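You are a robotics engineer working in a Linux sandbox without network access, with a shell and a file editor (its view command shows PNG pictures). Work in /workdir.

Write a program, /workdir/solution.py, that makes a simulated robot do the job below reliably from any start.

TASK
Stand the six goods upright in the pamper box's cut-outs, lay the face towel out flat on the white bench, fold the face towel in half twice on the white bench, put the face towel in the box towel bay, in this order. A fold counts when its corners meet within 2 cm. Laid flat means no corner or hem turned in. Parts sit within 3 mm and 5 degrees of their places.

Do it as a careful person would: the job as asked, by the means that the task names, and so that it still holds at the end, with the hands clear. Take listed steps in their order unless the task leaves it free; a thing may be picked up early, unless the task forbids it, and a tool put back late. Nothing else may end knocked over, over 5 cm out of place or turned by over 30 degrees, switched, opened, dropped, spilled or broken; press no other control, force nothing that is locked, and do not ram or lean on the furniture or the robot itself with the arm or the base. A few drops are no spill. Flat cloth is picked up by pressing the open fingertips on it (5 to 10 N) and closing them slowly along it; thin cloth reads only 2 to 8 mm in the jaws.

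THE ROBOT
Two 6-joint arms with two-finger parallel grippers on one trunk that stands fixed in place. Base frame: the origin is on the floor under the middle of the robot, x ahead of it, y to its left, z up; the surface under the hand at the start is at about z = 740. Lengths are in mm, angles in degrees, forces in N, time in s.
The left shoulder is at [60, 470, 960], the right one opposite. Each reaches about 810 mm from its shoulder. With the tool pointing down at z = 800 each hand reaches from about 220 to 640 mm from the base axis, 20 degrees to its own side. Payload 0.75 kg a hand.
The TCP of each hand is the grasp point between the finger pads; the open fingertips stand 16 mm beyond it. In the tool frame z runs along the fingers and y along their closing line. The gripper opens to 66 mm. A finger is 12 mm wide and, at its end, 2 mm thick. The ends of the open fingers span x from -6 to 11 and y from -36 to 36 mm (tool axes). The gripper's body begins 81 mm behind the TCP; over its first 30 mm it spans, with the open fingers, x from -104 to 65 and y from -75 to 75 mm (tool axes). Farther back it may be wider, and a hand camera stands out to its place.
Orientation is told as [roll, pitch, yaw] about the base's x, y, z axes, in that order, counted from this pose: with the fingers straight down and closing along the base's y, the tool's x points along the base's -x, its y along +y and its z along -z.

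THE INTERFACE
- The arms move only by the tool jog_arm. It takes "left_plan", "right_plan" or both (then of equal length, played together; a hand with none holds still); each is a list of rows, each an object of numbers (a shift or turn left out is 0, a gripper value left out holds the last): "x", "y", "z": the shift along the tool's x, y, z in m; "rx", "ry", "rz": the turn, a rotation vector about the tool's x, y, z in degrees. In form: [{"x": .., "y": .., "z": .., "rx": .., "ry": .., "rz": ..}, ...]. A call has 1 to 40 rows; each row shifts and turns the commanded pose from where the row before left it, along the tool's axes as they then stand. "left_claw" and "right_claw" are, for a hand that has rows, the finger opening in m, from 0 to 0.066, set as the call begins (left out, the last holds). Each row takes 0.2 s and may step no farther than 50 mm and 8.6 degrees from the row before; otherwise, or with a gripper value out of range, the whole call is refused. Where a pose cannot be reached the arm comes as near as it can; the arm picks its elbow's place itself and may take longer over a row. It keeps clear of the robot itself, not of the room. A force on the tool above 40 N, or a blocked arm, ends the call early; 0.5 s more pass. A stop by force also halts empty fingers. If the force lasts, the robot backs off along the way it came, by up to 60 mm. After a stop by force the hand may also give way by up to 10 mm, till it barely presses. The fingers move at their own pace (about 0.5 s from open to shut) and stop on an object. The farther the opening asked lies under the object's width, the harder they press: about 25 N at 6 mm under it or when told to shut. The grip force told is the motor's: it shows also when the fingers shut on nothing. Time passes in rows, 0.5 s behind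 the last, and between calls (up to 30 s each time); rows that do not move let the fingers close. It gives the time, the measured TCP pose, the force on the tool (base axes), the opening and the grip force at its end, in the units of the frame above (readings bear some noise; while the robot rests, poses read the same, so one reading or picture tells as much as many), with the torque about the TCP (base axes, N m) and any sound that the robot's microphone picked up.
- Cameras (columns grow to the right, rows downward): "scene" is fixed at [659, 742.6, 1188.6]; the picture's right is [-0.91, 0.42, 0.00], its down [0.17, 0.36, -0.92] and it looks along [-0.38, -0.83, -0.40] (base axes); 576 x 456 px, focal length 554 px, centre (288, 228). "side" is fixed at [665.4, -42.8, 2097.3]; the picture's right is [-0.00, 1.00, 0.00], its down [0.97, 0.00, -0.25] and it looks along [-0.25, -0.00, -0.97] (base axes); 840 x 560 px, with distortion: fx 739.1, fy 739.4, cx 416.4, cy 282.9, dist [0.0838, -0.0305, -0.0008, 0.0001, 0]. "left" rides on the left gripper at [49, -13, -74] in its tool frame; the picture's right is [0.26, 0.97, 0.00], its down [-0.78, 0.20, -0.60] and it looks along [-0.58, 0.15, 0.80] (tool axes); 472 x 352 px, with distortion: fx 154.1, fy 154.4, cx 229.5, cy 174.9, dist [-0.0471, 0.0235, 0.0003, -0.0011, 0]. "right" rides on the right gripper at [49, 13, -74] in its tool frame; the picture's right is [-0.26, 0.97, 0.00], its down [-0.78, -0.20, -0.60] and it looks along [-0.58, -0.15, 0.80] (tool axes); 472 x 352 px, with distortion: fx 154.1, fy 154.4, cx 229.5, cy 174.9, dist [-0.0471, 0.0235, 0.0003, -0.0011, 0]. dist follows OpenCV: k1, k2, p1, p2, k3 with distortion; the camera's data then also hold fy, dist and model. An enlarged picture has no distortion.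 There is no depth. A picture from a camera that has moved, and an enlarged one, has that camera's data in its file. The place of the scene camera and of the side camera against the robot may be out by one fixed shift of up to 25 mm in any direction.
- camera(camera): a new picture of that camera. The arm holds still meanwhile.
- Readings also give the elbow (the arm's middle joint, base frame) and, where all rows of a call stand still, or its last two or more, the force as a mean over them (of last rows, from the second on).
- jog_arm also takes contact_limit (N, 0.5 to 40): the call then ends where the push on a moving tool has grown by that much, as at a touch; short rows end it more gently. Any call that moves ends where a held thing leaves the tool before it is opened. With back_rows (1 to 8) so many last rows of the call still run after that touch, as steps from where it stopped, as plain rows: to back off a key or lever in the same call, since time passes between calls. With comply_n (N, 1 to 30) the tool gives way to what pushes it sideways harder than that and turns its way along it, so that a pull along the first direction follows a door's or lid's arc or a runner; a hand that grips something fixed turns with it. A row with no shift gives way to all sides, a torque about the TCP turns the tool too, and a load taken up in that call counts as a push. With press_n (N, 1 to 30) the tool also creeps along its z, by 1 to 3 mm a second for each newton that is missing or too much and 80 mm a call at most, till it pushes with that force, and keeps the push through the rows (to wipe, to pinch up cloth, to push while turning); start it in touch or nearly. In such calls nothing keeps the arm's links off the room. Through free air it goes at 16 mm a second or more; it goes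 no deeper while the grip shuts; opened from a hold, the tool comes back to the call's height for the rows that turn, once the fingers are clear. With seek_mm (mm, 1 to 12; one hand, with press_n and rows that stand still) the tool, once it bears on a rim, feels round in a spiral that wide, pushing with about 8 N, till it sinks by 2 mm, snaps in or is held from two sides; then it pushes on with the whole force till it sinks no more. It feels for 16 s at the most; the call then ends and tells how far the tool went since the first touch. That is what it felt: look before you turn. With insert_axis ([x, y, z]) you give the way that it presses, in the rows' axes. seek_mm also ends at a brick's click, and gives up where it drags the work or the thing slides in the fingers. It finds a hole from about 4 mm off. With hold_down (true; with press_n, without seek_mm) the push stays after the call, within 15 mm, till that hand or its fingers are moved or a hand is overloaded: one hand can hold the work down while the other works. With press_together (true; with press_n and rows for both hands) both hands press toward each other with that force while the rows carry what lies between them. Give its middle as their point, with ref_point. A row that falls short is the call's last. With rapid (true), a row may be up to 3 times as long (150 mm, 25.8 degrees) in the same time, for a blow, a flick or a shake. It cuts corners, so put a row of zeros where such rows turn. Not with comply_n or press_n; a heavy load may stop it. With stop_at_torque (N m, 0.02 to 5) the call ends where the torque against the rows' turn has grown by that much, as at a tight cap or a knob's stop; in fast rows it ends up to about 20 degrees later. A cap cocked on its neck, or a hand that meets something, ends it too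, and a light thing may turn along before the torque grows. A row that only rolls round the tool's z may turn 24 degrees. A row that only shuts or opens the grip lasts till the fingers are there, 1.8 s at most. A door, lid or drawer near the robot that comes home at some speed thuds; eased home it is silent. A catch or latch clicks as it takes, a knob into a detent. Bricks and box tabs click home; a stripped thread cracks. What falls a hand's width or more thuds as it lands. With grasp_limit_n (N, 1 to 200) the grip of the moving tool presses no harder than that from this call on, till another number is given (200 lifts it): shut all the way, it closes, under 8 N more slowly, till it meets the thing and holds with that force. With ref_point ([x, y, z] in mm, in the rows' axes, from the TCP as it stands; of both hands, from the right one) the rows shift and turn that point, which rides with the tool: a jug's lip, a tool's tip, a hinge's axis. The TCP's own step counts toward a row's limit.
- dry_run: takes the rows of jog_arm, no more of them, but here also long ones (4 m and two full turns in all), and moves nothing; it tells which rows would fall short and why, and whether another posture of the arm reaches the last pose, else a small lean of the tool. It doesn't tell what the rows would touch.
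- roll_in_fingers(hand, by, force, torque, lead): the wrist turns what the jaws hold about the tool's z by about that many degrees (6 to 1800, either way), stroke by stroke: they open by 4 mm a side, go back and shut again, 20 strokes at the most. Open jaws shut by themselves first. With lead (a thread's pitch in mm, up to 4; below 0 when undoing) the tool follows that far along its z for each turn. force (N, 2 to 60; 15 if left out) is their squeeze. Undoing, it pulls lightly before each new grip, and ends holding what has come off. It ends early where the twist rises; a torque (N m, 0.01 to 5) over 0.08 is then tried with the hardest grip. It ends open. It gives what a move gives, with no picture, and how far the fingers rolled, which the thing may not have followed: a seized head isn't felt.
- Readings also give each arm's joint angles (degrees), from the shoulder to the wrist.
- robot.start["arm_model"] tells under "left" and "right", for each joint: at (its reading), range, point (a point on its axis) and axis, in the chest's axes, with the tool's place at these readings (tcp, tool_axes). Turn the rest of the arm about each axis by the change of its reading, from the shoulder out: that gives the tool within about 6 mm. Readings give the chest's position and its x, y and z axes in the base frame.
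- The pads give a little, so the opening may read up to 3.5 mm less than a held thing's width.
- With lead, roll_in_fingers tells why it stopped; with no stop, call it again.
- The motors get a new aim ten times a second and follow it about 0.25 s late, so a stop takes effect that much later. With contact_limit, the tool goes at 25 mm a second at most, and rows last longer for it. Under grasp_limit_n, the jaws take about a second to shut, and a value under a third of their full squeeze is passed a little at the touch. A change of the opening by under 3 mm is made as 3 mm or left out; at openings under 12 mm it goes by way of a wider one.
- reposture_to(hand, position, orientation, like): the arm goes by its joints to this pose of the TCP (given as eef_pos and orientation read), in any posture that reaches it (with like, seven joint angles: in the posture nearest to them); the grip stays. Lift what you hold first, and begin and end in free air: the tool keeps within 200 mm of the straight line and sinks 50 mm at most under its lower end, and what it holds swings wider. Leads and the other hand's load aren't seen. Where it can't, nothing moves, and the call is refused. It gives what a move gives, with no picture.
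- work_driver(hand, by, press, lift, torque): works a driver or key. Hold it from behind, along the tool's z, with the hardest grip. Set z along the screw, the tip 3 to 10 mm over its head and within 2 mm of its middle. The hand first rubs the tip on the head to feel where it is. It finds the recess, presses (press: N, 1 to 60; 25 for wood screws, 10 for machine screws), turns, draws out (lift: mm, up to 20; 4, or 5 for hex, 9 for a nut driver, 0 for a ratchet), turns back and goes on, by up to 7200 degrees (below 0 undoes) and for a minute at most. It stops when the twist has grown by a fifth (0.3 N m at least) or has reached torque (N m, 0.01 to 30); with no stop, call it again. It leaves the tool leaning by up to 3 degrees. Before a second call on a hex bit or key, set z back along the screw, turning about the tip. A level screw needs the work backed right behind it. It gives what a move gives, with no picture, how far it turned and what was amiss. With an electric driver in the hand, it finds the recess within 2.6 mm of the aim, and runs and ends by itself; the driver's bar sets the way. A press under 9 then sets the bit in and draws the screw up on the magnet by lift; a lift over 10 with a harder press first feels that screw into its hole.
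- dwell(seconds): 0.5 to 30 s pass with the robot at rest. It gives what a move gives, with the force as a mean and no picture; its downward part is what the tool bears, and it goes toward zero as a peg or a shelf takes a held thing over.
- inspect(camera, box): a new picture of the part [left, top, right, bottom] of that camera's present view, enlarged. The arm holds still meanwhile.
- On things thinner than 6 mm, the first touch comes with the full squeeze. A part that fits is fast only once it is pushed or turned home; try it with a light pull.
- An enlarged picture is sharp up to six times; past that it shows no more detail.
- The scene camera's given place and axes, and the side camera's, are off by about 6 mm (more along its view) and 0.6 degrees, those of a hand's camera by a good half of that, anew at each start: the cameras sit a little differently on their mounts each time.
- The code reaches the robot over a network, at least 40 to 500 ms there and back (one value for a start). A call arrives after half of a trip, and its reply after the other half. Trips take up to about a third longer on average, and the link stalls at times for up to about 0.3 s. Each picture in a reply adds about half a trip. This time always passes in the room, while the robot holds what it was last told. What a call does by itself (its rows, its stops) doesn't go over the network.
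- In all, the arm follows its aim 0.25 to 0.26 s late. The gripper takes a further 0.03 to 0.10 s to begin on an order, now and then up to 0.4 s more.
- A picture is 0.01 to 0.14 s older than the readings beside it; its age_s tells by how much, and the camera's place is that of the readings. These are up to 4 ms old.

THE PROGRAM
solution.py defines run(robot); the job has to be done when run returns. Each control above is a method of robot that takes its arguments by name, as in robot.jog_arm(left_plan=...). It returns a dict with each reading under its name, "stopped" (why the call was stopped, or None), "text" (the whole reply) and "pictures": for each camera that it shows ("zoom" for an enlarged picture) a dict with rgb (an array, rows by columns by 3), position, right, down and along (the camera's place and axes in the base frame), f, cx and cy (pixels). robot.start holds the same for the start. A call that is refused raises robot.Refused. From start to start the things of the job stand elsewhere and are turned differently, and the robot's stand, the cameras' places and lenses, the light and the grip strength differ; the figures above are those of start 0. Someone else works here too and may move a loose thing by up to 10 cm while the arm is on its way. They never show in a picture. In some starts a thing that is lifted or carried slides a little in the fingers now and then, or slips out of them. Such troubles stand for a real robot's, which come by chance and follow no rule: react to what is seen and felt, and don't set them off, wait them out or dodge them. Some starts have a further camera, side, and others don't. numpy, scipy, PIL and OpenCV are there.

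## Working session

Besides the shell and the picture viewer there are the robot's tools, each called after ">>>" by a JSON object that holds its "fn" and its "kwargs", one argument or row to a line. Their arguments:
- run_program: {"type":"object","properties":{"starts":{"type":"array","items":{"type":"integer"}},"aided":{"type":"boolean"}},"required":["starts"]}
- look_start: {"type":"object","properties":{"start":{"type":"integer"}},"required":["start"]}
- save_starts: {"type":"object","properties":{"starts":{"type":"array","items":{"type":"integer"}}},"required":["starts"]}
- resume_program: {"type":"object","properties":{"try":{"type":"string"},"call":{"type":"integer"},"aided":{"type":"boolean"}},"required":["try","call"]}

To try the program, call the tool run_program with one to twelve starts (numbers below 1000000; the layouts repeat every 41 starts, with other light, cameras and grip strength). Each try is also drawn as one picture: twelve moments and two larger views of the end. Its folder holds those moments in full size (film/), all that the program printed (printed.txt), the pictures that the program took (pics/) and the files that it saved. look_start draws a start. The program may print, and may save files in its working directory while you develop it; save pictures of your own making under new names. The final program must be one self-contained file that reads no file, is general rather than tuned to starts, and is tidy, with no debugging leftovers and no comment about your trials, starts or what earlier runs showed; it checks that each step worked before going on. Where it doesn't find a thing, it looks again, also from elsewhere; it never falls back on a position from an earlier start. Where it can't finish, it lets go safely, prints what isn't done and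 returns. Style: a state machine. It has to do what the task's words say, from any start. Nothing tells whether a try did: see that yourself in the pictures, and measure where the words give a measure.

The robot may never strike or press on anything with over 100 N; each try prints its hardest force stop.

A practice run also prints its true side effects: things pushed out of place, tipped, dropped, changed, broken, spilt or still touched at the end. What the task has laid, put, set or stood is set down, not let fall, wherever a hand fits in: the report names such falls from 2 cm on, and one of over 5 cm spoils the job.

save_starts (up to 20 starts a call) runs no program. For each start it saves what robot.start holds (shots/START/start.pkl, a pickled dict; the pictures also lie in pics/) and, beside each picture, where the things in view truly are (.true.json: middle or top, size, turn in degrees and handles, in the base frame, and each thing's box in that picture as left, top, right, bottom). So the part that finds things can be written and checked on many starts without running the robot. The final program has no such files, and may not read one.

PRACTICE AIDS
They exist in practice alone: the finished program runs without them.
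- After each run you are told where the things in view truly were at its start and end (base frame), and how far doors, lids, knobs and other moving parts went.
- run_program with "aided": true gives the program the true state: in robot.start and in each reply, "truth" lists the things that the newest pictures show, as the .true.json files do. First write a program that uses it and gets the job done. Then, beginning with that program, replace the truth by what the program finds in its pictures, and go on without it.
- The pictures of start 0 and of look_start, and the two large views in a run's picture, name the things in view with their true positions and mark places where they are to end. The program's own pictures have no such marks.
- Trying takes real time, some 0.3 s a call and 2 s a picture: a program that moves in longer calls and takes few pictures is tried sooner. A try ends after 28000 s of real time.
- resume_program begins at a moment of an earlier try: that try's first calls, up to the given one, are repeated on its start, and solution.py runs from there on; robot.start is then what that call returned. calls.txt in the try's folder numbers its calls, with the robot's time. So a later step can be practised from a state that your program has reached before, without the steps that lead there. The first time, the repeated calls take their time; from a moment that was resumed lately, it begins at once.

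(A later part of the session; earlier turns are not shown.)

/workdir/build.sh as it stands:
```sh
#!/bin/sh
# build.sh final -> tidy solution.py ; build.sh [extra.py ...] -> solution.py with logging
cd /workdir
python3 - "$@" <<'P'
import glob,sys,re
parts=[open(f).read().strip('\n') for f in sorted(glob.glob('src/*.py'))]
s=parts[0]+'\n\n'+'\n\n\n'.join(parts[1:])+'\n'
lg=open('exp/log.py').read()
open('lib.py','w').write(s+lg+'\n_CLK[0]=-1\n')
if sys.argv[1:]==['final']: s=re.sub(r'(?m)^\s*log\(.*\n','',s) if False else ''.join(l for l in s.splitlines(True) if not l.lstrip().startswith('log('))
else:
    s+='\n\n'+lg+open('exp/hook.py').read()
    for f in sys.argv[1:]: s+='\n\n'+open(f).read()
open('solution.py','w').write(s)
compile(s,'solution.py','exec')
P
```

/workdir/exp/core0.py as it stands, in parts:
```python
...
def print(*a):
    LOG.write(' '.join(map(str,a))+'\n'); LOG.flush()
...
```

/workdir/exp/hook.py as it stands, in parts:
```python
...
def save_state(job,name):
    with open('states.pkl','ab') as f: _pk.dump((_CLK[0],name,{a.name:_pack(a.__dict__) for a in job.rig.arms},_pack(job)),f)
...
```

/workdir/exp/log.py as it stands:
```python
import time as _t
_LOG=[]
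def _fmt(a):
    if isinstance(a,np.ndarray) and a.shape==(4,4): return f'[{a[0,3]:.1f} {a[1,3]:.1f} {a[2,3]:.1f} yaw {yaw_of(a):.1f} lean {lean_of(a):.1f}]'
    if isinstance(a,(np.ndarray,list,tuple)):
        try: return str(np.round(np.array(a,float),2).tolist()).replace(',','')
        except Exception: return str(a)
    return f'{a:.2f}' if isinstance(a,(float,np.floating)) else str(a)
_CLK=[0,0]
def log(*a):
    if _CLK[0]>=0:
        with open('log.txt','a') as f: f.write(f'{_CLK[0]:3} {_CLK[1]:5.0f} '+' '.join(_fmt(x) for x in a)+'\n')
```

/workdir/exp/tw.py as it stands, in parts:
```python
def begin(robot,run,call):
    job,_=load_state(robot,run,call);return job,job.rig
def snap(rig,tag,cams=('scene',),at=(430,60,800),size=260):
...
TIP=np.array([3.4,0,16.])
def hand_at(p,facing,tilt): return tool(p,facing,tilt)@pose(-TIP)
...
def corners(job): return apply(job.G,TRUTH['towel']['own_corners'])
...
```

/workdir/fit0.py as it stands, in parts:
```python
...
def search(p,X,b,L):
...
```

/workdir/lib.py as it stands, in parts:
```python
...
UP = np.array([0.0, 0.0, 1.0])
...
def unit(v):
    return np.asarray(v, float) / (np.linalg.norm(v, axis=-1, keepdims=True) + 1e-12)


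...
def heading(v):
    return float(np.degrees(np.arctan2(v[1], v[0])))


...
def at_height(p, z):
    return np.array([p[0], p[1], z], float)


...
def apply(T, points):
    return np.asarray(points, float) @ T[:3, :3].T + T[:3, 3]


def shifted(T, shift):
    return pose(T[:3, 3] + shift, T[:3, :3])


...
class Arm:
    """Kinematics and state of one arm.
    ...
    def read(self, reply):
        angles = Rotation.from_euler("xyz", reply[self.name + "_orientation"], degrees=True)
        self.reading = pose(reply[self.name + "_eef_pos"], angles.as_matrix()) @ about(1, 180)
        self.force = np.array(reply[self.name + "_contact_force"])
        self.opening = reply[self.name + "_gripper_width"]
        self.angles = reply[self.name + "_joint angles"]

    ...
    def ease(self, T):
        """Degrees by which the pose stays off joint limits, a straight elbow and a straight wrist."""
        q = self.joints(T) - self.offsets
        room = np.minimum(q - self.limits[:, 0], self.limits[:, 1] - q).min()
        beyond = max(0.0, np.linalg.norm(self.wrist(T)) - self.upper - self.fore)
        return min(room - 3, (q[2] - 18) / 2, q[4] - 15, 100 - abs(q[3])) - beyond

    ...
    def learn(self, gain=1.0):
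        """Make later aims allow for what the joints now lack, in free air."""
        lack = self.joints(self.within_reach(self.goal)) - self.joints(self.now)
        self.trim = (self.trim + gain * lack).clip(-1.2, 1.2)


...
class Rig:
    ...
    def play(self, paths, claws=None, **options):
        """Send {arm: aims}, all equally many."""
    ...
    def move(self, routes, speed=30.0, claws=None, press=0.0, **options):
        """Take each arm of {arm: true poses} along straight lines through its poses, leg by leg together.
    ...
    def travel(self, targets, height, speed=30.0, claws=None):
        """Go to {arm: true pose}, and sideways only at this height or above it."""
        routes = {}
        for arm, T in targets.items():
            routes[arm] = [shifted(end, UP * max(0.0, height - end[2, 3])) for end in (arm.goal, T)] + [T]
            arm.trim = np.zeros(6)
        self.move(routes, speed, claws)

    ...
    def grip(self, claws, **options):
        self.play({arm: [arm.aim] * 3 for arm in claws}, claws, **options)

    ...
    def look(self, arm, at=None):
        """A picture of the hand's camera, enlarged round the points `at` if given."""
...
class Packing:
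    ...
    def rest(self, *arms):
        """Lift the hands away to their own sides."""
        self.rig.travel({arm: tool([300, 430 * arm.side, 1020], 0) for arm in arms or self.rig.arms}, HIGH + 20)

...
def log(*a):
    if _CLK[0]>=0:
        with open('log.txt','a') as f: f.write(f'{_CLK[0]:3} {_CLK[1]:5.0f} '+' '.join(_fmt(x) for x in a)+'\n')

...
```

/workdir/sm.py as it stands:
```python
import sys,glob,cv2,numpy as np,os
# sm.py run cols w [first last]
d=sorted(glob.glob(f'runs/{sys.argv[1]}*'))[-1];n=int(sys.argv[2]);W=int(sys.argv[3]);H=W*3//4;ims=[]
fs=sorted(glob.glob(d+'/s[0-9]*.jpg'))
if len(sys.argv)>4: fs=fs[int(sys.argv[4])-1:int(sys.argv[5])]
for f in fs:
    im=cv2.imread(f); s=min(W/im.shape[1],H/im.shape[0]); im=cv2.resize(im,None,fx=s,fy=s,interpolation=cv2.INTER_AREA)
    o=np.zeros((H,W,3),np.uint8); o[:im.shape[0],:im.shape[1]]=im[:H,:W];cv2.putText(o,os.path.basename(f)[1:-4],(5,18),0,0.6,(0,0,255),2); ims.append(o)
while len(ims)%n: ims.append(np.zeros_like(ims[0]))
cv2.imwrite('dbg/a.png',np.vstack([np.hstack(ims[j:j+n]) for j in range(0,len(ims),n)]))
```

View /workdir/dbg/a.png

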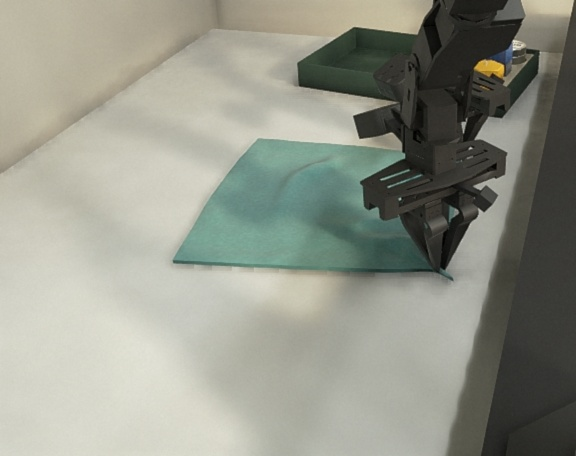

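```bash
cd /workdir && cat > rd.py <<'P'
import sys,glob,re
d=sorted(glob.glob(f'runs/{sys.argv[1]}*'))[-1];a,b=int(sys.argv[2]),int(sys.argv[3])
for blk in open(d+'/replies.txt').read().split('\n--'):
    m=re.match(r'-*(\d+) ',blk)
    if not m or not a<=int(m[1])<=b or 'clock' not in blk: continue
    g=lambda k:(re.search(k+r': (.*)',blk) or [0,''])[1]
    extra=[l for l in blk.splitlines()[1:] if not re.match(r'(left|right|chest)[_ ]',l)]
    print(m[1],g('clock'),*[f"| {g(h+'_eef_pos')} F{g(h+'_contact_force')} w {g(h+'_gripper_width')} g {g(h+'_grip_force')}".replace(',','') for h in (sys.argv[4:] or ('left','right'))],*extra)
P
python3 rd.py 026 222 228; python3 rd.py 025 192 216
```

```text
222 351.5 | [265.5 113.5 799.0] F[0.5 -0.8 3.3] w 36.4 g 0.1 | [296.6 -131.8 798.5] F[0.5 1.1 3.7] w 35.9 g 0.0
223 352.7 | [265.7 112.7 774.6] F[0.4 0.0 3.0] w 36.4 g 0.2 | [296.8 -131.6 774.4] F[1.9 1.8 3.3] w 35.9 g 0.1
224 353.9 | [266.1 115.8 758.7] F[-2.6 5.1 19.0] w 36.4 g 0.1 | [295.1 -133.9 757.5] F[-2.0 -3.6 16.3] w 35.9 g 0.1
225 360.8 | [267.5 113.0 759.0] F[-3.5 3.0 15.7] w 6.0 g 4.8 | [294.4 -130.5 757.6] F[-3.2 -3.1 15.4] w 6.6 g 5.8
228 363.0 | [286.4 117.3 806.2] F[0.3 -2.3 0.6] w 0.0 g 26.0 | [316.1 -134.8 805.4] F[1.7 1.0 0.1] w 5.8 g 4.3 stopped in row 4 (left hand): the held thing left the tool; the commanded pose is now the measured one
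192 305.8 | [294.0 105.3 800.8] F[1.1 4.0 3.8] w 35.5 g 0.1 | [441.5 -18.5 797.3] F[2.5 -1.8 3.3] w 35.5 g 0.0
193 307.0 | [294.7 104.6 775.0] F[-0.7 7.1 4.2] w 35.5 g 0.2 | [442.5 -19.1 771.5] F[3.7 0.0 2.4] w 35.5 g 0.1
194 308.3 | [294.5 104.0 759.2] F[-3.6 14.2 18.9] w 35.5 g 0.0 | [442.2 -19.5 757.2] F[-10.5 -20.0 12.0] w 35.5 g 0.1
195 315.1 | [296.7 103.9 759.1] F[0.4 9.2 18.8] w 6.0 g 14.9 | [443.7 -18.3 757.7] F[-6.3 -16.1 10.0] w 7.6 g 4.0
196 317.3 | [296.2 98.4 878.4] F[0.0 6.9 -5.3] w 2.7 g 32.9 | [442.2 -25.7 877.2] F[3.4 -5.8 -7.9] w 4.0 g 30.9
199 323.9 | [444.7 91.7 1095.6] F[-11.3 10.8 -8.8] w 2.7 g 32.7 | [444.6 -96.5 1102.2] F[7.3 6.2 2.0] w 3.9 g 30.4
201 325.5 | [444.3 107.8 1096.1] F[12.8 -12.4 7.7] w 2.7 g 32.9 | [445.5 -112.1 1097.0] F[14.2 14.7 8.7] w 3.9 g 31.0
202 326.8 | [443.6 116.0 1096.8] F[12.4 -12.7 7.2] w 2.7 g 33.5 | [444.6 -120.9 1097.1] F[14.5 13.7 9.3] w 3.9 g 30.6
203 327.8 | [443.4 120.9 1097.1] F[12.9 -13.3 6.5] w 2.7 g 33.1 | [443.2 -126.4 1096.8] F[13.5 14.3 7.5] w 3.9 g 31.2
204 328.8 | [441.0 126.2 1096.5] F[12.2 -13.2 5.8] w 2.7 g 33.0 | [442.0 -131.0 1096.3] F[13.5 14.8 8.3] w 3.9 g 30.9
205 329.9 | [437.6 128.8 1097.0] F[11.9 -14.8 6.5] w 2.5 g 33.3 | [438.4 -134.1 1096.9] F[12.5 16.2 8.6] w 3.9 g 30.9
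207 332.2 | [580.9 122.9 1073.4] F[4.8 -2.7 3.4] w 2.5 g 33.3 | [579.4 -130.9 1071.1] F[-17.9 -10.8 -8.7] w 3.9 g 30.8
208 333.6 | [576.0 123.3 1005.2] F[17.6 -11.0 2.8] w 2.5 g 33.2 | [576.5 -127.2 1004.3] F[17.0 9.5 2.5] w 3.9 g 30.6
210 336.2 | [465.6 123.2 869.8] F[3.3 -3.3 1.0] w 2.5 g 33.1 | [460.1 -127.3 864.6] F[8.2 6.4 -1.3] w 3.9 g 30.6
212 339.0 | [325.7 121.7 780.4] F[-1.1 2.0 3.0] w 2.5 g 33.4 | [327.4 -126.0 784.2] F[2.1 1.0 3.9] w 3.9 g 30.6
213 340.0 | [313.4 118.1 766.6] F[-4.4 5.7 4.0] w 2.5 g 33.4 | [314.8 -126.3 767.3] F[-4.7 -8.2 2.8] w 3.9 g 30.6
215 341.6 | [312.2 119.6 764.5] F[-4.8 6.9 2.0] w 36.4 g 0.1 | [313.5 -126.5 766.2] F[-3.4 -6.8 2.2] w 35.9 g 0.2
216 343.6 | [312.1 121.4 863.5] F[1.6 -0.9 -5.2] w 36.4 g 0.1 | [313.6 -127.9 864.8] F[-0.3 -0.2 -5.7] w 35.9 g 0.0
```

```bash
cd /workdir && cat >> exp/tw.py <<'P'
def inward(c,i,d): return at_height(c[i]+d*unit(unit(c[i-1]-c[i])+unit(c[(i+1)%4]-c[i])),742)
def down(rig,holds,opening=36,press=.6,high=850):
    rig.travel({a:shifted(T,UP*40) for a,T in holds.items()},high,claws=dict.fromkeys(holds,opening))
    rig.move({a:[shifted(T,UP*16)] for a,T in holds.items()},10)
    for a in holds: a.learn(.7)
    rig.move({a:[T] for a,T in holds.items()},6,press=press)
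def still(rig,arms,n,claw=None,**k): rig.play({a:[a.aim]*n for a in arms},None if claw is None else dict.fromkeys(arms,claw),**k)
P
cat > exp/t2.py <<'P'
def run(robot):
    job,rig=begin(robot,'025_start10',220);L,R=rig.arms
    for mode in range(4):
      try:
        rig.look(L);c=corners(job);log('mode',mode,c)
        f={L:heading(c[1]-c[3]),R:heading(c[0]-c[2])};a={L:inward(c,3,24),R:inward(c,2,24)}
        down(rig,{x:hand_at(a[x],f[x],0) for x in a},high=790)
        if mode==0:
            still(rig,a,7,0,grasp_limit_n=60)
            for k in range(3): still(rig,a,3)
        if mode==1:
            still(rig,a,3,0,grasp_limit_n=200)
            for k in range(2): still(rig,a,3)
        if mode==2:
            still(rig,a,12,0,grasp_limit_n=60);still(rig,a,2,0,grasp_limit_n=200)
        if mode==3:
            still(rig,a,4,0,grasp_limit_n=200,press_n=7);still(rig,a,2)
        rig.move({x:[shifted(x.goal,UP*30)] for x in a},10);snap(rig,f'm{mode}',at=(280,0,780),size=180)
        rig.move({x:[shifted(x.goal,-UP*26)] for x in a},10)
      except Stopped as e: pass
      rig.grip({L:36,R:36});rig.move({a:[shifted(a.goal,UP*60)] for a in rig.arms},15)
P
./build.sh exp/tw.py exp/t2.py
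```

```text
(no output)
```

>>> {"fn": "resume_program", "kwargs": {
  "try": "025_start10",
  "call": 220,
  "aided": true
}}

```text
start 10: the program ran to its end; ended at 419 s after 44 calls; force stops 0; side effects: none; picture: runs/027_start10/film.png
truly, at the start (base frame, mm): pamper box middle [480.0, 20.0, 760.0], turned 82.0 degrees; lip balm middle [229.0, -290.0, 773.0], turned -151.0 degrees; guest soap middle [294.0, -252.0, 764.0], turned 32.0 degrees; salts tube middle [583.0, -337.0, 784.0], turned -112.0 degrees; butter tin middle [478.0, -181.0, 761.0], turned -3.0 degrees; bath oil bottle middle [584.0, -167.0, 781.0], turned 57.0 degrees; beeswax candle middle [403.0, -284.0, 764.0], turned -17.0 degrees; face towel middle [334.0, 350.0, 763.0], its own corners [[415.0, 362.0, 768.0], [341.0, 301.0, 743.0], [400.0, 303.0, 743.0], [265.0, 464.0, 743.0]], 24% lying open; white bench top [490.0, 110.0, 740.0], turned -90.0 degrees; box towel bay top [545.0, 11.0, 744.0], turned 82.0 degrees
truly, at the end (base frame, mm): pamper box middle [399.0, -409.0, 760.0], turned 80.0 degrees; lip balm middle [324.0, -462.0, 787.0], turned -146.0 degrees; guest soap middle [334.0, -400.0, 778.0], turned 80.0 degrees; salts tube middle [345.0, -334.0, 798.0], turned -53.0 degrees; butter tin middle [264.0, -447.0, 775.0], turned -5.0 degrees; bath oil bottle middle [273.0, -387.0, 795.0], turned 79.0 degrees; beeswax candle middle [284.0, -327.0, 778.0], turned 19.0 degrees; face towel middle [387.0, 0.0, 744.0], its own corners [[509.0, 164.0, 743.0], [541.0, -133.0, 743.0], [256.0, -150.0, 763.0], [218.0, 120.0, 743.0]], 93% lying open; white bench top [490.0, 110.0, 740.0], turned -90.0 degrees; box towel bay top [463.0, -420.0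, 744.0], turned 80.0 degrees
```

```bash
cd /workdir && cat runs/027_start10/log.txt; python3 rd.py 027 222 300 | cut -c1-230; python3 sm.py 027 4 400
```

```text
221   348 mode 0 [[532.52 168.03 743.0] [569.89 -127.8 743.0] [279.99 -151.15 743.0] [248.68 132.71 743.0]]
229   366 STOPPED stopped in row 3 (left hand): the held thing left the tool; the commanded pose is now the measured one
232   369 mode 1 [[531.52 167.02 743.0] [561.9 -129.84 743.0] [277.01 -155.16 749.0] [241.68 131.68 743.0]]
241   379 TRUE m1 [[523.0 164.0 743.0] [551.0 -134.0 743.0] [270.0 -153.0 785.0] [241.0 124.0 777.0]] 0.89 790.00
245   384 mode 2 [[522.52 166.98 743.0] [552.9 -129.88 743.0] [267.01 -155.21 754.0] [231.7 127.63 743.0]]
252   399 TRUE m2 [[515.0 164.0 743.0] [545.0 -133.0 743.0] [265.0 -150.0 789.0] [232.0 113.0 760.0]] 0.91 792.00
256   403 mode 3 [[514.52 166.94 743.0] [546.89 -128.91 743.0] [261.99 -150.23 761.0] [224.71 124.6 743.0]]
262   416 STOPPED stopped in row 3 (left hand): the held thing left the tool; the commanded pose is now the measured one
222 351.5 | [267.8 110.9 798.6] F[-2.8 5.1 2.1] w 36.4 g 0.0 | [298.5 -129.2 797.5] F[-4.7 -7.3 1.9] w 35.9 g 0.1
223 352.7 | [267.0 111.7 774.1] F[-0.5 -0.7 3.7] w 36.4 g 0.0 | [297.3 -129.1 774.0] F[1.6 2.6 4.7] w 35.9 g 0.1
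224 353.9 | [267.9 114.1 759.0] F[-2.1 4.6 17.8] w 36.4 g 0.2 | [296.0 -132.7 757.7] F[-2.2 -2.2 15.9] w 35.9 g 0.0
225 360.8 | [268.9 112.2 758.9] F[-3.2 3.7 15.3] w 6.1 g 4.7 | [295.0 -130.8 757.5] F[-2.2 -2.0 14.9] w 6.6 g 6.5
226 362.0 | [268.9 112.1 758.9] F[-2.6 4.4 15.7] w 6.1 g 4.1 | [295.0 -130.8 757.5] F[-2.8 -1.0 14.2] w 6.6 g 6.5
227 363.2 | [268.9 112.1 758.9] F[-1.9 3.9 14.8] w 6.1 g 5.0 | [295.0 -130.7 757.5] F[-2.3 -1.0 14.3] w 6.6 g 5.9
228 364.6 | [268.9 112.1 758.9] F[-1.5 4.5 15.7] w 6.1 g 4.5 | [295.0 -130.7 757.5] F[-2.3 -1.4 14.2] w 6.6 g 5.8
229 366.2 | [270.3 112.8 788.6] F[1.7 -2.1 -1.0] w 0.0 g 23.1 | [297.5 -132.0 786.9] F[1.2 0.8 0.5] w 5.8 g 3.6 stopped in row 3 (left hand): the held thing left the tool; the commanded pose is now the measured one
230 367.7 | [269.9 112.5 788.6] F[-2.5 3.2 0.4] w 36.0 g 0.1 | [296.7 -131.5 786.9] F[1.4 0.7 0.7] w 35.9 g 0.1
231 369.3 | [272.8 109.1 855.8] F[0.7 -1.4 -5.1] w 36.0 g 0.0 | [299.1 -128.2 852.2] F[-0.2 -1.3 -6.5] w 35.9 g 0.0
233 371.0 | [265.3 108.5 804.9] F[1.7 -1.4 3.3] w 36.0 g 0.0 | [297.9 -130.3 803.4] F[1.3 1.4 3.8] w 35.9 g 0.1
234 372.2 | [264.2 109.3 780.5] F[0.6 0.0 3.5] w 36.0 g 0.0 | [297.7 -130.0 779.1] F[2.6 2.6 3.7] w 35.9 g 0.0
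235 373.5 | [262.2 111.6 759.5] F[-0.6 0.6 11.5] w 36.0 g 0.0 | [294.8 -134.1 757.9] F[1.3 1.6 10.6] w 35.9 g 0.1
236 375.7 | [261.9 108.3 759.3] F[-0.5 -0.2 9.6] w 3.1 g 33.1 | [293.0 -132.4 757.8] F[-1.5 -1.3 9.6] w 4.3 g 31.6
237 376.9 | [261.9 108.2 759.4] F[-0.9 0.9 9.1] w 3.1 g 32.9 | [293.0 -132.3 757.8] F[-1.2 -1.0 9.5] w 4.3 g 32.3
238 378.2 | [261.9 108.1 759.5] F[-0.9 0.7 8.1] w 3.1 g 33.0 | [293.0 -132.3 757.8] F[-1.2 0.0 10.9] w 4.3 g 31.8
239 379.4 | [262.9 107.3 790.5] F[0.4 -1.7 -6.0] w 3.0 g 33.1 | [292.2 -132.4 790.2] F[-1.0 1.0 -6.6] w 4.3 g 32.1
242 381.0 | [262.1 108.2 765.9] F[1.0 -4.0 3.7] w 3.0 g 33.2 | [292.6 -132.5 764.6] F[-0.1 3.7 2.9] w 4.3 g 31.3
243 383.0 | [261.2 107.6 765.4] F[-1.3 2.8 0.2] w 36.0 g 0.1 | [293.6 -133.0 764.6] F[0.7 1.0 -1.4] w 36.3 g 0.0
244 384.4 | [261.9 111.0 824.1] F[0.0 -1.1 -5.4] w 36.0 g 0.1 | [295.6 -135.3 822.6] F[-1.0 -1.4 -6.1] w 36.3 g 0.1
246 385.9 | [253.5 106.2 803.9] F[1.2 -0.8 3.6] w 36.0 g 0.2 | [287.3 -128.9 804.5] F[1.4 2.2 3.6] w 36.3 g 0.1
247 387.1 | [254.0 105.0 780.4] F[1.3 -0.9 4.1] w 36.0 g 0.1 | [286.0 -130.1 779.9] F[1.9 1.5 4.1] w 36.3 g 0.1
248 388.4 | [252.3 108.9 759.1] F[-2.3 5.2 13.0] w 36.0 g 0.0 | [282.8 -135.1 757.8] F[-2.3 -2.9 10.1] w 36.3 g 0.0
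249 396.3 | [252.5 106.2 759.1] F[-0.8 1.0 11.6] w 4.6 g 8.7 | [283.0 -133.1 757.8] F[-1.7 -1.8 7.5] w 3.9 g 33.1
250 397.3 | [252.5 106.2 759.1] F[-0.5 1.0 11.3] w 4.6 g 8.9 | [283.1 -133.0 757.8] F[-2.1 -3.3 7.3] w 3.9 g 32.9
251 398.6 | [252.5 105.1 790.8] F[0.5 -0.2 -6.1] w 3.4 g 5.2 | [285.6 -131.1 789.9] F[-0.8 -0.2 -6.3] w 3.8 g 32.8
253 400.0 | [252.9 106.7 763.9] F[0.5 -1.1 3.0] w 1.9 g 0.1 | [284.8 -133.1 764.9] F[0.1 1.1 3.2] w 3.8 g 33.3
254 401.8 | [252.5 106.9 762.9] F[-0.1 -0.6 3.2] w 36.0 g 0.1 | [284.7 -132.7 764.1] F[-0.3 0.7 1.0] w 35.9 g 0.1
255 403.3 | [253.4 106.9 824.6] F[-0.6 -0.8 -6.6] w 36.0 g 0.1 | [284.1 -135.4 822.8] F[-0.1 -1.2 -6.0] w 35.9 g 0.1
257 404.7 | [245.3 103.3 804.3] F[0.2 -0.5 4.2] w 36.0 g 0.1 | [280.9 -127.7 800.5] F[0.8 0.9 3.8] w 35.9 g 0.0
258 405.9 | [245.5 101.8 780.0] F[1.0 -1.0 3.8] w 36.0 g 0.1 | [281.0 -127.1 779.4] F[1.6 0.8 4.2] w 35.9 g 0.1
259 407.2 | [244.6 106.5 758.9] F[-2.9 5.9 13.6] w 36.0 g 0.0 | [278.8 -129.9 757.6] F[-0.5 -1.7 10.7] w 35.9 g 0.1
260 413.4 | [245.4 104.1 759.3] F[-0.9 0.7 11.0] w 6.6 g 3.3 | [279.5 -128.1 757.5] F[-1.7 -1.0 9.7] w 4.3 g 33.5
261 414.4 | [245.4 104.1 759.3] F[-1.8 -0.1 9.9] w 6.6 g 3.4 | [279.4 -127.9 757.5] F[-0.9 -1.3 9.9] w 4.3 g 33.2
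262 416.2 | [245.0 104.6 790.6] F[-1.6 1.9 0.7] w 0.0 g 18.3 | [280.9 -126.1 787.2] F[3.2 5.1 0.2] w 4.3 g 33.3 stopped in row 3 (left hand): the held thing left the tool; the commanded pose is now the measured one
263 417.6 | [245.7 105.0 790.8] F[-0.4 1.2 1.0] w 36.0 g 0.0 | [280.7 -127.2 787.4] F[-1.7 -3.9 0.5] w 36.4 g 0.0
264 419.2 | [248.4 101.5 856.8] F[-0.1 -1.2 -5.6] w 36.0 g 0.2 | [283.3 -122.9 853.4] F[-0.6 -0.3 -6.7] w 36.4 g 0.0
```

```bash
cd /workdir && ls runs/027_start10 runs/027_start10/film; python3 - <<'P'
import cv2,glob,numpy as np
fs=sorted(glob.glob('runs/027_start10/s0*.jpg'))
ims=[cv2.resize(cv2.imread(f),(576,456)) for f in fs]
f=sorted(glob.glob('runs/027_start10/film/*'))[-1];print(f)
ims.append(cv2.resize(cv2.imread(f),(576,456)))
cv2.imwrite('dbg/a.png',np.hstack(ims))
P
```

```text
runs/027_start10:
calls.txt
film
film.png
log.txt
pics
printed.txt
replies.txt
s01_m1.jpg
s02_m2.jpg
solution.py
views.pkl

runs/027_start10/film:
00_347s.png
01_347s.png
02_366s.png
03_366s.png
04_366s.png
05_380s.png
06_380s.png
07_400s.png
08_400s.png
09_400s.png
10_419s.png
11_419s.png
runs/027_start10/film/11_419s.png
```

View /workdir/dbg/a.png

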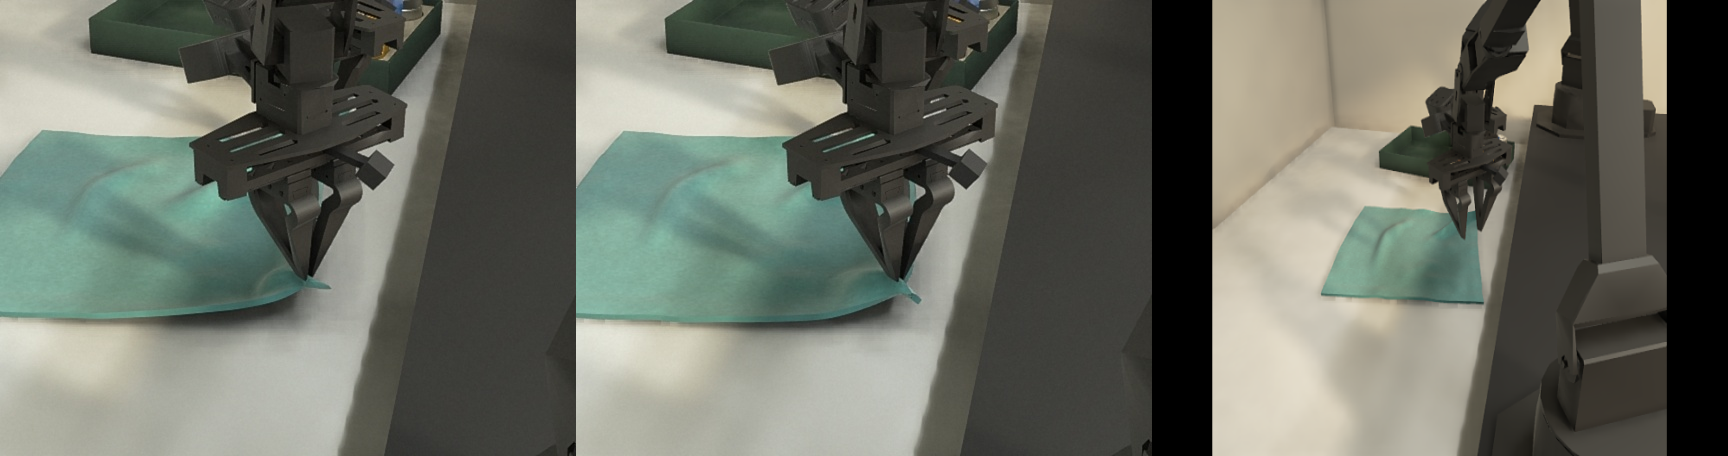

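```bash
cd /workdir && cat >> exp/tw.py <<'P'
def pinch(rig,holds,opening=36,press=.6,high=850):
    down(rig,holds,opening,press,high)
    for a,T in holds.items(): log('down',a.name,apply(a.now,TIP)-apply(T,TIP),a.force)
    still(rig,holds,3,0,grasp_limit_n=200);log('pinched',[a.opening for a in holds])
P
cat > exp/t2.py <<'P'
def run(robot):
    job,rig=begin(robot,'025_start10',220);L,R=rig.arms
    rig.look(L);c=corners(job);log(c)
    a={L:inward(c,3,22),R:inward(c,2,22)};b={L:inward(c,0,22),R:inward(c,1,22)}
    f={L:heading(c[1]-c[3]),R:heading(c[0]-c[2])}
    pinch(rig,{x:hand_at(a[x],f[x],0) for x in a},36);snap(rig,'pinch')
    def at(s,x):
        p=a[x]+(b[x]-a[x])*(1-np.cos(np.pi*s))/2+UP*(95*np.sin(np.pi*s)+12*s)
        return hand_at(p,f[x],15*s)
    rig.move({x:[at(s,x) for s in (.1,.2,.3,.4,.5)] for x in a},20);snap(rig,'half')
    rig.move({x:[at(s,x) for s in (.6,.7,.8,.9,1)] for x in a},20);snap(rig,'over')
    log([x.ease(x.goal) for x in a],[apply(x.now,TIP)-b[x] for x in a])
    rig.grip({L:36,R:36});snap(rig,'open');rig.move({a:[shifted(a.goal,UP*100)] for a in rig.arms},15);job.rest();snap(rig,'free',('scene','side'))
    save_state(job,'fold1')
P
./build.sh exp/tw.py exp/t2.py
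```

```text
(no output)
```

>>> {"fn": "resume_program", "kwargs": {
  "try": "025_start10",
  "call": 220,
  "aided": true
}}

```text
start 10: the program crashed; ended at 362 s after 8 calls; force stops 0; side effects: face towel is still touched; picture: runs/028_start10/film.png
truly, at the start (base frame, mm): pamper box middle [480.0, 20.0, 760.0], turned 82.0 degrees; lip balm middle [229.0, -290.0, 773.0], turned -151.0 degrees; guest soap middle [294.0, -252.0, 764.0], turned 32.0 degrees; salts tube middle [583.0, -337.0, 784.0], turned -112.0 degrees; butter tin middle [478.0, -181.0, 761.0], turned -3.0 degrees; bath oil bottle middle [584.0, -167.0, 781.0], turned 57.0 degrees; beeswax candle middle [403.0, -284.0, 764.0], turned -17.0 degrees; face towel middle [334.0, 350.0, 763.0], its own corners [[415.0, 362.0, 768.0], [341.0, 301.0, 743.0], [400.0, 303.0, 743.0], [265.0, 464.0, 743.0]], 24% lying open; white bench top [490.0, 110.0, 740.0], turned -90.0 degrees; box towel bay top [545.0, 11.0, 744.0], turned 82.0 degrees
truly, at the end (base frame, mm): pamper box middle [399.0, -409.0, 760.0], turned 80.0 degrees; lip balm middle [324.0, -462.0, 787.0], turned -146.0 degrees; guest soap middle [334.0, -400.0, 778.0], turned 80.0 degrees; salts tube middle [345.0, -334.0, 798.0], turned -53.0 degrees; butter tin middle [264.0, -447.0, 775.0], turned -5.0 degrees; bath oil bottle middle [273.0, -387.0, 795.0], turned 79.0 degrees; beeswax candle middle [284.0, -327.0, 778.0], turned 19.0 degrees; face towel middle [409.0, 1.0, 746.0], its own corners [[534.0, 164.0, 743.0], [563.0, -133.0, 743.0], [292.0, -154.0, 783.0], [241.0, 125.0, 743.0]], 94% lying open; white bench top [490.0, 110.0, 740.0], turned -90.0 degrees; box towel bay top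 [463.0, -420.0, 744.0], turned 80.0 degrees
Traceback (most recent call last):
  File "solution.py", line 1437, in run
    rig.move({x:[at(s,x) for s in (.1,.2,.3,.4,.5)] for x in a},20);snap(rig,'half')
    ~~~~~~~~^^^^^^^^^^^^^^^^^^^^^^^^^^^^^^^^^^^^^^^^^^^^^^^^^^^^^^^
  File "solution.py", line 795, in move
    self.play(paths, claws, **options)
    ~~~~~~~~~^^^^^^^^^^^^^^^^^^^^^^^^^
  File "solution.py", line 781, in play
    raise Stopped(reply["stopped"])
<run_path>.Stopped: stopped in row 3 (left hand): the held thing left the tool; the commanded pose is now the measured one
```

```bash
cd /workdir && cat runs/028_start10/log.txt; python3 sm.py 028 3 500
```

```text
221   348 [[532.52 168.03 743.0] [569.89 -127.8 743.0] [279.99 -151.15 743.0] [248.68 132.71 743.0]]
224   354 down left [-0.4 -0.65 0.8] [-1.4 3.5 17.9]
224   354 down right [-1.9 -0.25 0.26] [-2.7 -2.8 16.4]
225   360 pinched [3.9 6.8]
227   360 TRUE pinch [[533.0 164.0 743.0] [562.0 -134.0 743.0] [276.0 -151.0 745.0] [248.0 131.0 743.0]] 0.92 755.00
228   362 STOPPED stopped in row 3 (left hand): the held thing left the tool; the commanded pose is now the measured one
```

View /workdir/dbg/a.png

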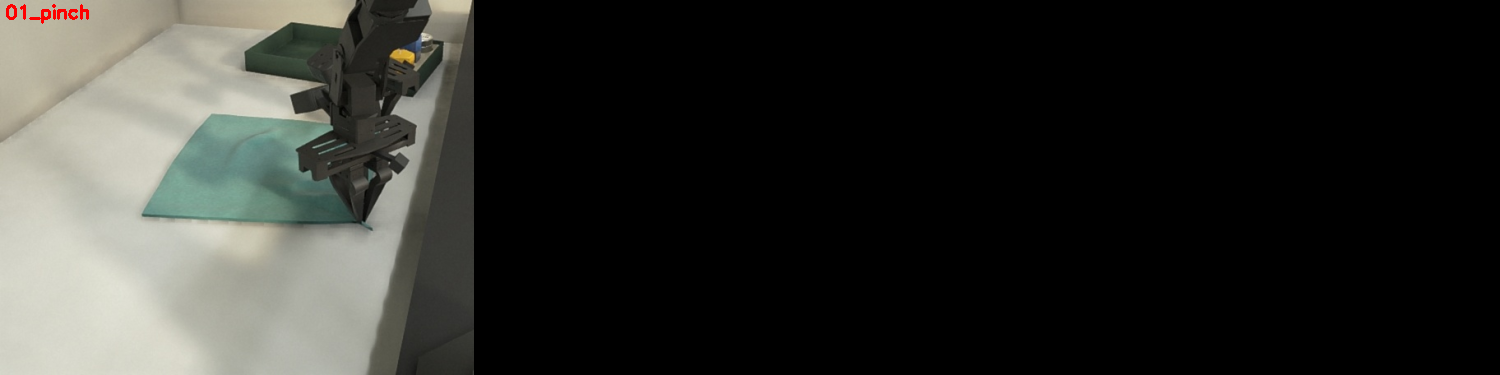

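```bash
cd /workdir && python3 rd.py 028 222 300 | cut -c1-230; grep -h -A22 -e '--225' runs/028_start10/replies.txt | cut -c1-300 | tail -8;  for r in 022 023 024; do python3 rd.py $r 100 300 | awk '{if ($2-p>2.5 && NR>1) print; p=$2}' | cut -c1-200; done
```

```text
222 351.5 | [265.6 112.7 799.1] F[0.1 -0.9 2.4] w 36.4 g 0.0 | [296.8 -132.1 798.5] F[1.6 2.8 3.8] w 35.9 g 0.1
223 352.7 | [265.6 112.7 774.8] F[-0.3 -1.5 3.5] w 36.4 g 0.1 | [296.6 -131.5 774.1] F[1.9 2.4 4.7] w 35.9 g 0.1
224 353.9 | [267.2 114.3 759.0] F[-1.4 3.5 17.9] w 36.4 g 0.2 | [294.5 -133.5 757.6] F[-2.7 -2.8 16.4] w 35.9 g 0.0
225 360.0 | [268.1 113.0 758.9] F[-1.8 1.9 15.5] w 3.9 g 10.1 | [294.6 -131.7 757.4] F[-1.9 -2.3 16.6] w 6.8 g 6.4
228 362.1 | [280.2 118.5 797.1] F[1.6 -1.7 -0.5] w 0.8 g 0.0 | [310.2 -135.9 797.4] F[1.1 1.6 0.2] w 6.1 g 3.3 stopped in row 3 (left hand): the held thing left the tool; the commanded pose is now the measured one
right_gripper_width: 6.8
right_grip_force: 6.4
right_joint angles: [56.1, 32.7, 0.0, 105.2, -2.6, 42.5, 6.9]
right_elbow: [178.0, -294.0, 1179.9]
left joints allow a turn about the tool's z of: [190.0, -150.0]
right joints allow a turn about the tool's z of: [160.0, -180.0]
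chest position: [-0.2, 0.1, 959.8]
chest axes: [[1.0, 0.0, 0.0003], [0.0, 1.0, 0.0], [-0.0003, 0.0, 1.0]]
179 280.7 | [317.0 292.2 881.2] F[0.0 -1.5 3.5] w 66.0 g 0.1 | [299.7 -436.0 1021.2] F[1.6 -0.5 -3.8] w 19.6 g 0.1
181 289.6 | [365.6 414.9 899.8] F[5.9 -1.0 -1.1] w 66.0 g 0.0 | [300.2 -435.4 1022.4] F[1.8 1.0 -1.4] w 19.6 g 0.1
184 298.8 | [239.7 356.0 859.8] F[0.1 -0.2 2.1] w 66.0 g 0.0 | [300.3 -435.5 1023.2] F[2.3 0.9 -1.2] w 19.6 g 0.1
186 302.2 | [301.1 429.8 1021.4] F[-3.9 -0.4 -1.8] w 66.0 g 0.0 | [300.3 -435.5 1023.4] F[1.8 -0.4 -0.9] w 19.6 g 0.0
181 282.8 | [311.9 287.8 766.6] F[0.8 1.2 11.4] w 9.4 g 33.3 | [300.0 -435.7 1021.5] F[1.3 0.3 -3.1] w 19.6 g 0.1
182 287.0 | [376.7 -39.2 780.3] F[-9.8 16.5 1.8] w 8.5 g 32.3 | [300.1 -435.8 1022.2] F[1.3 0.1 -2.2] w 19.6 g 0.1
185 289.7 | [376.7 -39.2 780.0] F[6.0 -8.6 -0.6] w 50.5 g 0.1 | [300.2 -435.7 1022.5] F[2.1 0.5 -2.1] w 19.6 g 0.2
187 296.3 | [299.1 431.6 1020.6] F[7.4 -2.3 0.6] w 50.5 g 0.0 | [300.3 -435.4 1022.7] F[1.3 0.2 -1.3] w 19.6 g 0.0
199 33.0 | [459.7 329.7 1085.0] F[-7.6 3.3 -5.5] w 0.0 g 25.7 | [304.8 53.4 969.0] F[-2.0 -8.5 -1.2] w 0.0 g 26.2
210 45.3 | [420.6 373.0 885.3] F[-0.7 -0.4 -5.9] w 0.0 g 26.0 | [324.0 43.1 799.8] F[4.4 16.9 -0.1] w 0.0 g 0.1 stops so far: 1, the hardest at 40 N stopped in row 9 (right hand): the force on the too
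```

```bash
cd /workdir && cat >> exp/tw.py <<'P'
_read=Arm.read
def _read2(self,reply): _read(self,reply);self.squeeze=reply[self.name+'_grip_force']
Arm.read=_read2
P
cat > exp/t2.py <<'P'
def run(robot):
    job,rig=begin(robot,'025_start10',220);L,R=rig.arms
    for d,op,press,turned in [(22,36,0,0),(22,36,.3,0),(32,36,0,0),(32,36,.3,0),(32,36,.7,0),(32,56,0,0),(32,56,.3,0),(22,50,0,0),(22,50,.3,0),(40,50,.3,0),(30,40,0,45),(30,40,.3,45),(30,40,.3,-45),(30,40,.3,90)]:
      try:
        rig.look(L);c=corners(job)
        f={L:heading(c[1]-c[3])-turned,R:heading(c[0]-c[2])+turned};a={L:inward(c,3,d),R:inward(c,2,d)}
        if turned==90: f={L:f[L]+180,R:f[R]-180}
        down(rig,{x:hand_at(a[x],f[x],0) for x in a},op,press,high=790)
        o=[[apply(x.now,TIP)[2],x.force[2]] for x in a]
        still(rig,a,2,0,grasp_limit_n=200)
        for k,x in enumerate(a): o[k]+=[x.opening,x.squeeze]
        rig.move({x:[shifted(x.goal,UP*30+[10,0,0])] for x in a},10)
        for k,x in enumerate(a): o[k]+=[x.opening,x.squeeze]
        rig.move({x:[shifted(x.goal,-UP*26-[10,0,0])] for x in a},10)
      except Stopped as e: pass
      log((d,op,press,turned),o[0],o[1],c[2:,2])
      rig.grip({L:36,R:36});rig.move({a:[shifted(a.goal,UP*40)] for a in rig.arms},15)
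    job.rest();snap(rig,'free',('scene','side'))
P
./build.sh exp/tw.py exp/t2.py
```

```text
(no output)
```

>>> {"fn": "resume_program", "kwargs": {
  "try": "025_start10",
  "call": 220,
  "aided": true
}}

```text
start 10: the program ran to its end; ended at 545 s after 129 calls; force stops 0; side effects: none; picture: runs/029_start10/film.png
truly, at the start (base frame, mm): pamper box middle [480.0, 20.0, 760.0], turned 82.0 degrees; lip balm middle [229.0, -290.0, 773.0], turned -151.0 degrees; guest soap middle [294.0, -252.0, 764.0], turned 32.0 degrees; salts tube middle [583.0, -337.0, 784.0], turned -112.0 degrees; butter tin middle [478.0, -181.0, 761.0], turned -3.0 degrees; bath oil bottle middle [584.0, -167.0, 781.0], turned 57.0 degrees; beeswax candle middle [403.0, -284.0, 764.0], turned -17.0 degrees; face towel middle [334.0, 350.0, 763.0], its own corners [[415.0, 362.0, 768.0], [341.0, 301.0, 743.0], [400.0, 303.0, 743.0], [265.0, 464.0, 743.0]], 24% lying open; white bench top [490.0, 110.0, 740.0], turned -90.0 degrees; box towel bay top [545.0, 11.0, 744.0], turned 82.0 degrees
truly, at the end (base frame, mm): pamper box middle [399.0, -409.0, 760.0], turned 80.0 degrees; lip balm middle [324.0, -462.0, 787.0], turned -146.0 degrees; guest soap middle [334.0, -400.0, 778.0], turned 80.0 degrees; salts tube middle [345.0, -334.0, 798.0], turned -53.0 degrees; butter tin middle [264.0, -447.0, 775.0], turned -5.0 degrees; bath oil bottle middle [273.0, -387.0, 795.0], turned 79.0 degrees; beeswax candle middle [284.0, -327.0, 778.0], turned 19.0 degrees; face towel middle [365.0, -4.0, 744.0], its own corners [[487.0, 162.0, 743.0], [514.0, -134.0, 743.0], [262.0, -177.0, 758.0], [196.0, 108.0, 743.0]], 92% lying open; white bench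 top [490.0, 110.0, 740.0], turned -90.0 degrees; box towel bay top [463.0, -420.0, 744.0], turned 80.0 degrees
```

```bash
cd /workdir && cat runs/029_start10/log.txt; python3 sm.py 029 2 500
```

```text
226   362 STOPPED stopped in row 4 (left hand): the held thing left the tool; the commanded pose is now the measured one
226   362 [22.0 36.0 0.0 0.0] [743.19 11.0 0.0 14.7] [743.14 6.0 6.1 5.7] [743.0 743.0]
235   377 [22.0 36.0 0.3 0.0] [743.41 8.0 0.0 7.2 0.0 7.4] [742.75 7.7 4.2 28.4 4.2 29.2] [751.0 743.0]
244   393 [32.0 36.0 0.0 0.0] [745.37 4.1 0.0 25.4 0.0 25.5] [744.45 4.7 5.8 6.9 5.8 5.4] [759.0 743.0]
252   407 STOPPED stopped in row 4 (left hand): the held thing left the tool; the commanded pose is now the measured one
252   407 [32.0 36.0 0.3 0.0] [743.7 9.0 0.0 5.3] [743.06 8.7 4.3 32.9] [765.0 743.0]
261   419 [32.0 36.0 0.7 0.0] [743.18 15.0 0.0 25.0 0.0 25.7] [742.33 12.8 4.3 33.4 4.3 33.2] [768.0 743.0]
270   434 [32.0 56.0 0.0 0.0] [744.66 5.7 6.1 6.5 5.7 5.2] [744.65 3.9 4.0 33.0 4.0 33.2] [767.0 743.0]
279   446 [32.0 56.0 0.3 0.0] [743.19 9.5 4.0 32.7 4.0 33.1] [743.25 6.5 5.2 33.5 5.2 33.4] [766.0 743.0]
288   456 [22.0 50.0 0.0 0.0] [781.59 3.9 0.0 26.1 0.0 25.5] [758.51 3.5 4.2 33.1 4.2 33.2] [765.0 743.0]
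297   467 [22.0 50.0 0.3 0.0] [787.15 3.5 0.0 25.8 0.0 25.8] [760.0 3.3 4.2 32.5 4.2 33.7] [772.0 743.0]
306   479 [40.0 50.0 0.3 0.0] [787.15 4.6 0.0 25.7 0.0 25.8] [758.04 4.4 4.2 32.8 4.2 33.2] [776.0 743.0]
315   492 [30.0 40.0 0.0 45.0] [789.11 2.9 0.0 26.0 0.0 26.1] [762.39 3.7 4.2 33.1 4.2 33.2] [775.0 743.0]
324   503 [30.0 40.0 0.3 45.0] [788.53 4.0 0.0 25.6 0.0 25.8] [760.1 3.2 4.0 32.7 4.0 33.4] [771.0 743.0]
333   518 [30.0 40.0 0.3 -45.0] [786.96 4.9 0.0 26.1 0.0 26.4] [759.28 3.3 2.2 32.9 2.2 33.2] [766.0 743.0]
342   536 [30.0 40.0 0.3 90.0] [787.25 3.8 0.0 25.6 0.0 25.7] [760.35 3.7 0.8 0.1 0.8 0.1] [764.0 743.0]
349   544 TRUE free [[487.0 162.0 743.0] [514.0 -134.0 743.0] [262.0 -177.0 758.0] [196.0 108.0 743.0]] 0.92 763.00
```

View /workdir/dbg/a.png

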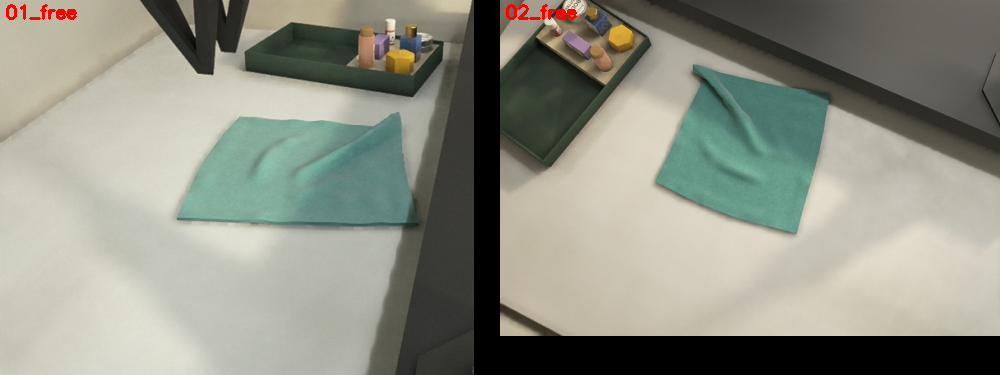

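```bash
cd /workdir && cat > exp/t2.py <<'P'
def run(robot):
    job,rig=begin(robot,'025_start10',220);L,R=rig.arms
    rig.look(L);c=corners(job);log(c)
    def spot(i,j,k,d,s): return at_height(c[i]+d*unit(c[j]-c[i])+s*unit(c[k]-c[i]),742)
    a={L:spot(3,0,2,20,14),R:spot(2,1,3,20,14)};b={L:spot(0,3,1,20,14),R:spot(1,2,0,20,14)}
    f={L:heading(c[2]-c[3]),R:heading(c[3]-c[2])}
    pinch(rig,{x:hand_at(a[x],f[x],20) for x in a},56,.3);snap(rig,'pinch',size=180)
    def at(s,x):
        p=a[x]+(b[x]-a[x])*(1-np.cos(np.pi*s))/2+UP*(95*np.sin(np.pi*s)+15*s)
        return hand_at(p,f[x],20+8*s)
    rig.move({x:[at(s,x) for s in (.1,.2,.3,.4,.5)] for x in a},20);snap(rig,'half',size=180)
    rig.move({x:[at(s,x) for s in (.6,.7,.8,.9,1)] for x in a},20);snap(rig,'over',size=180)
    log([x.ease(x.goal) for x in a],[apply(x.now,TIP)-b[x] for x in a])
    rig.grip({L:66,R:66});snap(rig,'open',size=180);rig.move({a:[shifted(a.goal,UP*100)] for a in rig.arms},15);job.rest();snap(rig,'free',('scene','side'),size=180)
    save_state(job,'fold1')
P
./build.sh exp/tw.py exp/t2.py
```

```text
(no output)
```

>>> {"fn": "resume_program", "kwargs": {
  "try": "025_start10",
  "call": 220,
  "aided": true
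}}

```text
start 10: the program ran to its end; ended at 378 s after 18 calls; force stops 0; side effects: none; picture: runs/030_start10/film.png
truly, at the start (base frame, mm): pamper box middle [480.0, 20.0, 760.0], turned 82.0 degrees; lip balm middle [229.0, -290.0, 773.0], turned -151.0 degrees; guest soap middle [294.0, -252.0, 764.0], turned 32.0 degrees; salts tube middle [583.0, -337.0, 784.0], turned -112.0 degrees; butter tin middle [478.0, -181.0, 761.0], turned -3.0 degrees; bath oil bottle middle [584.0, -167.0, 781.0], turned 57.0 degrees; beeswax candle middle [403.0, -284.0, 764.0], turned -17.0 degrees; face towel middle [334.0, 350.0, 763.0], its own corners [[415.0, 362.0, 768.0], [341.0, 301.0, 743.0], [400.0, 303.0, 743.0], [265.0, 464.0, 743.0]], 24% lying open; white bench top [490.0, 110.0, 740.0], turned -90.0 degrees; box towel bay top [545.0, 11.0, 744.0], turned 82.0 degrees
truly, at the end (base frame, mm): pamper box middle [399.0, -409.0, 760.0], turned 80.0 degrees; lip balm middle [324.0, -462.0, 787.0], turned -146.0 degrees; guest soap middle [334.0, -400.0, 778.0], turned 80.0 degrees; salts tube middle [345.0, -334.0, 798.0], turned -53.0 degrees; butter tin middle [264.0, -447.0, 775.0], turned -5.0 degrees; bath oil bottle middle [273.0, -387.0, 795.0], turned 79.0 degrees; beeswax candle middle [284.0, -327.0, 778.0], turned 19.0 degrees; face towel middle [491.0, 12.0, 748.0], its own corners [[522.0, 163.0, 743.0], [560.0, -130.0, 743.0], [538.0, -129.0, 752.0], [503.0, 162.0, 755.0]], 43% lying open; white bench top [490.0, 110.0, 740.0], turned -90.0 degrees; box towel bay top [463.0, -420.0, 744.0], turned 80.0 degrees
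```

```bash
cd /workdir && cat runs/030_start10/log.txt; python3 sm.py 030 3 500
```

```text
221   348 [[532.52 168.03 743.0] [569.89 -127.8 743.0] [279.99 -151.15 743.0] [248.68 132.71 743.0]]
224   356 down left [0.97 -2.33 2.0] [-2.4 5.1 14.5]
224   356 down right [-0.39 0.79 1.99] [-5.3 -5.5 14.1]
225   362 pinched [4.2 6.6]
227   362 TRUE pinch [[522.0 163.0 743.0] [553.0 -134.0 743.0] [301.0 -152.0 742.0] [272.0 133.0 744.0]] 0.91 761.00
229   366 TRUE half [[522.0 163.0 743.0] [552.0 -134.0 743.0] [423.0 -143.0 839.0] [389.0 149.0 842.0]] 0.54 857.00
231   368 TRUE over [[522.0 163.0 741.0] [560.0 -128.0 743.0] [547.0 -130.0 751.0] [513.0 161.0 757.0]] 0.43 774.00
231   368 [21.6 8.92] [[1.78 -2.88 16.38] [-0.22 4.23 14.2]]
233   370 TRUE open [[522.0 163.0 743.0] [560.0 -130.0 743.0] [538.0 -129.0 752.0] [503.0 162.0 755.0]] 0.43 766.00
238   378 TRUE free [[522.0 163.0 743.0] [560.0 -130.0 743.0] [538.0 -129.0 752.0] [503.0 162.0 755.0]] 0.43 766.00
```

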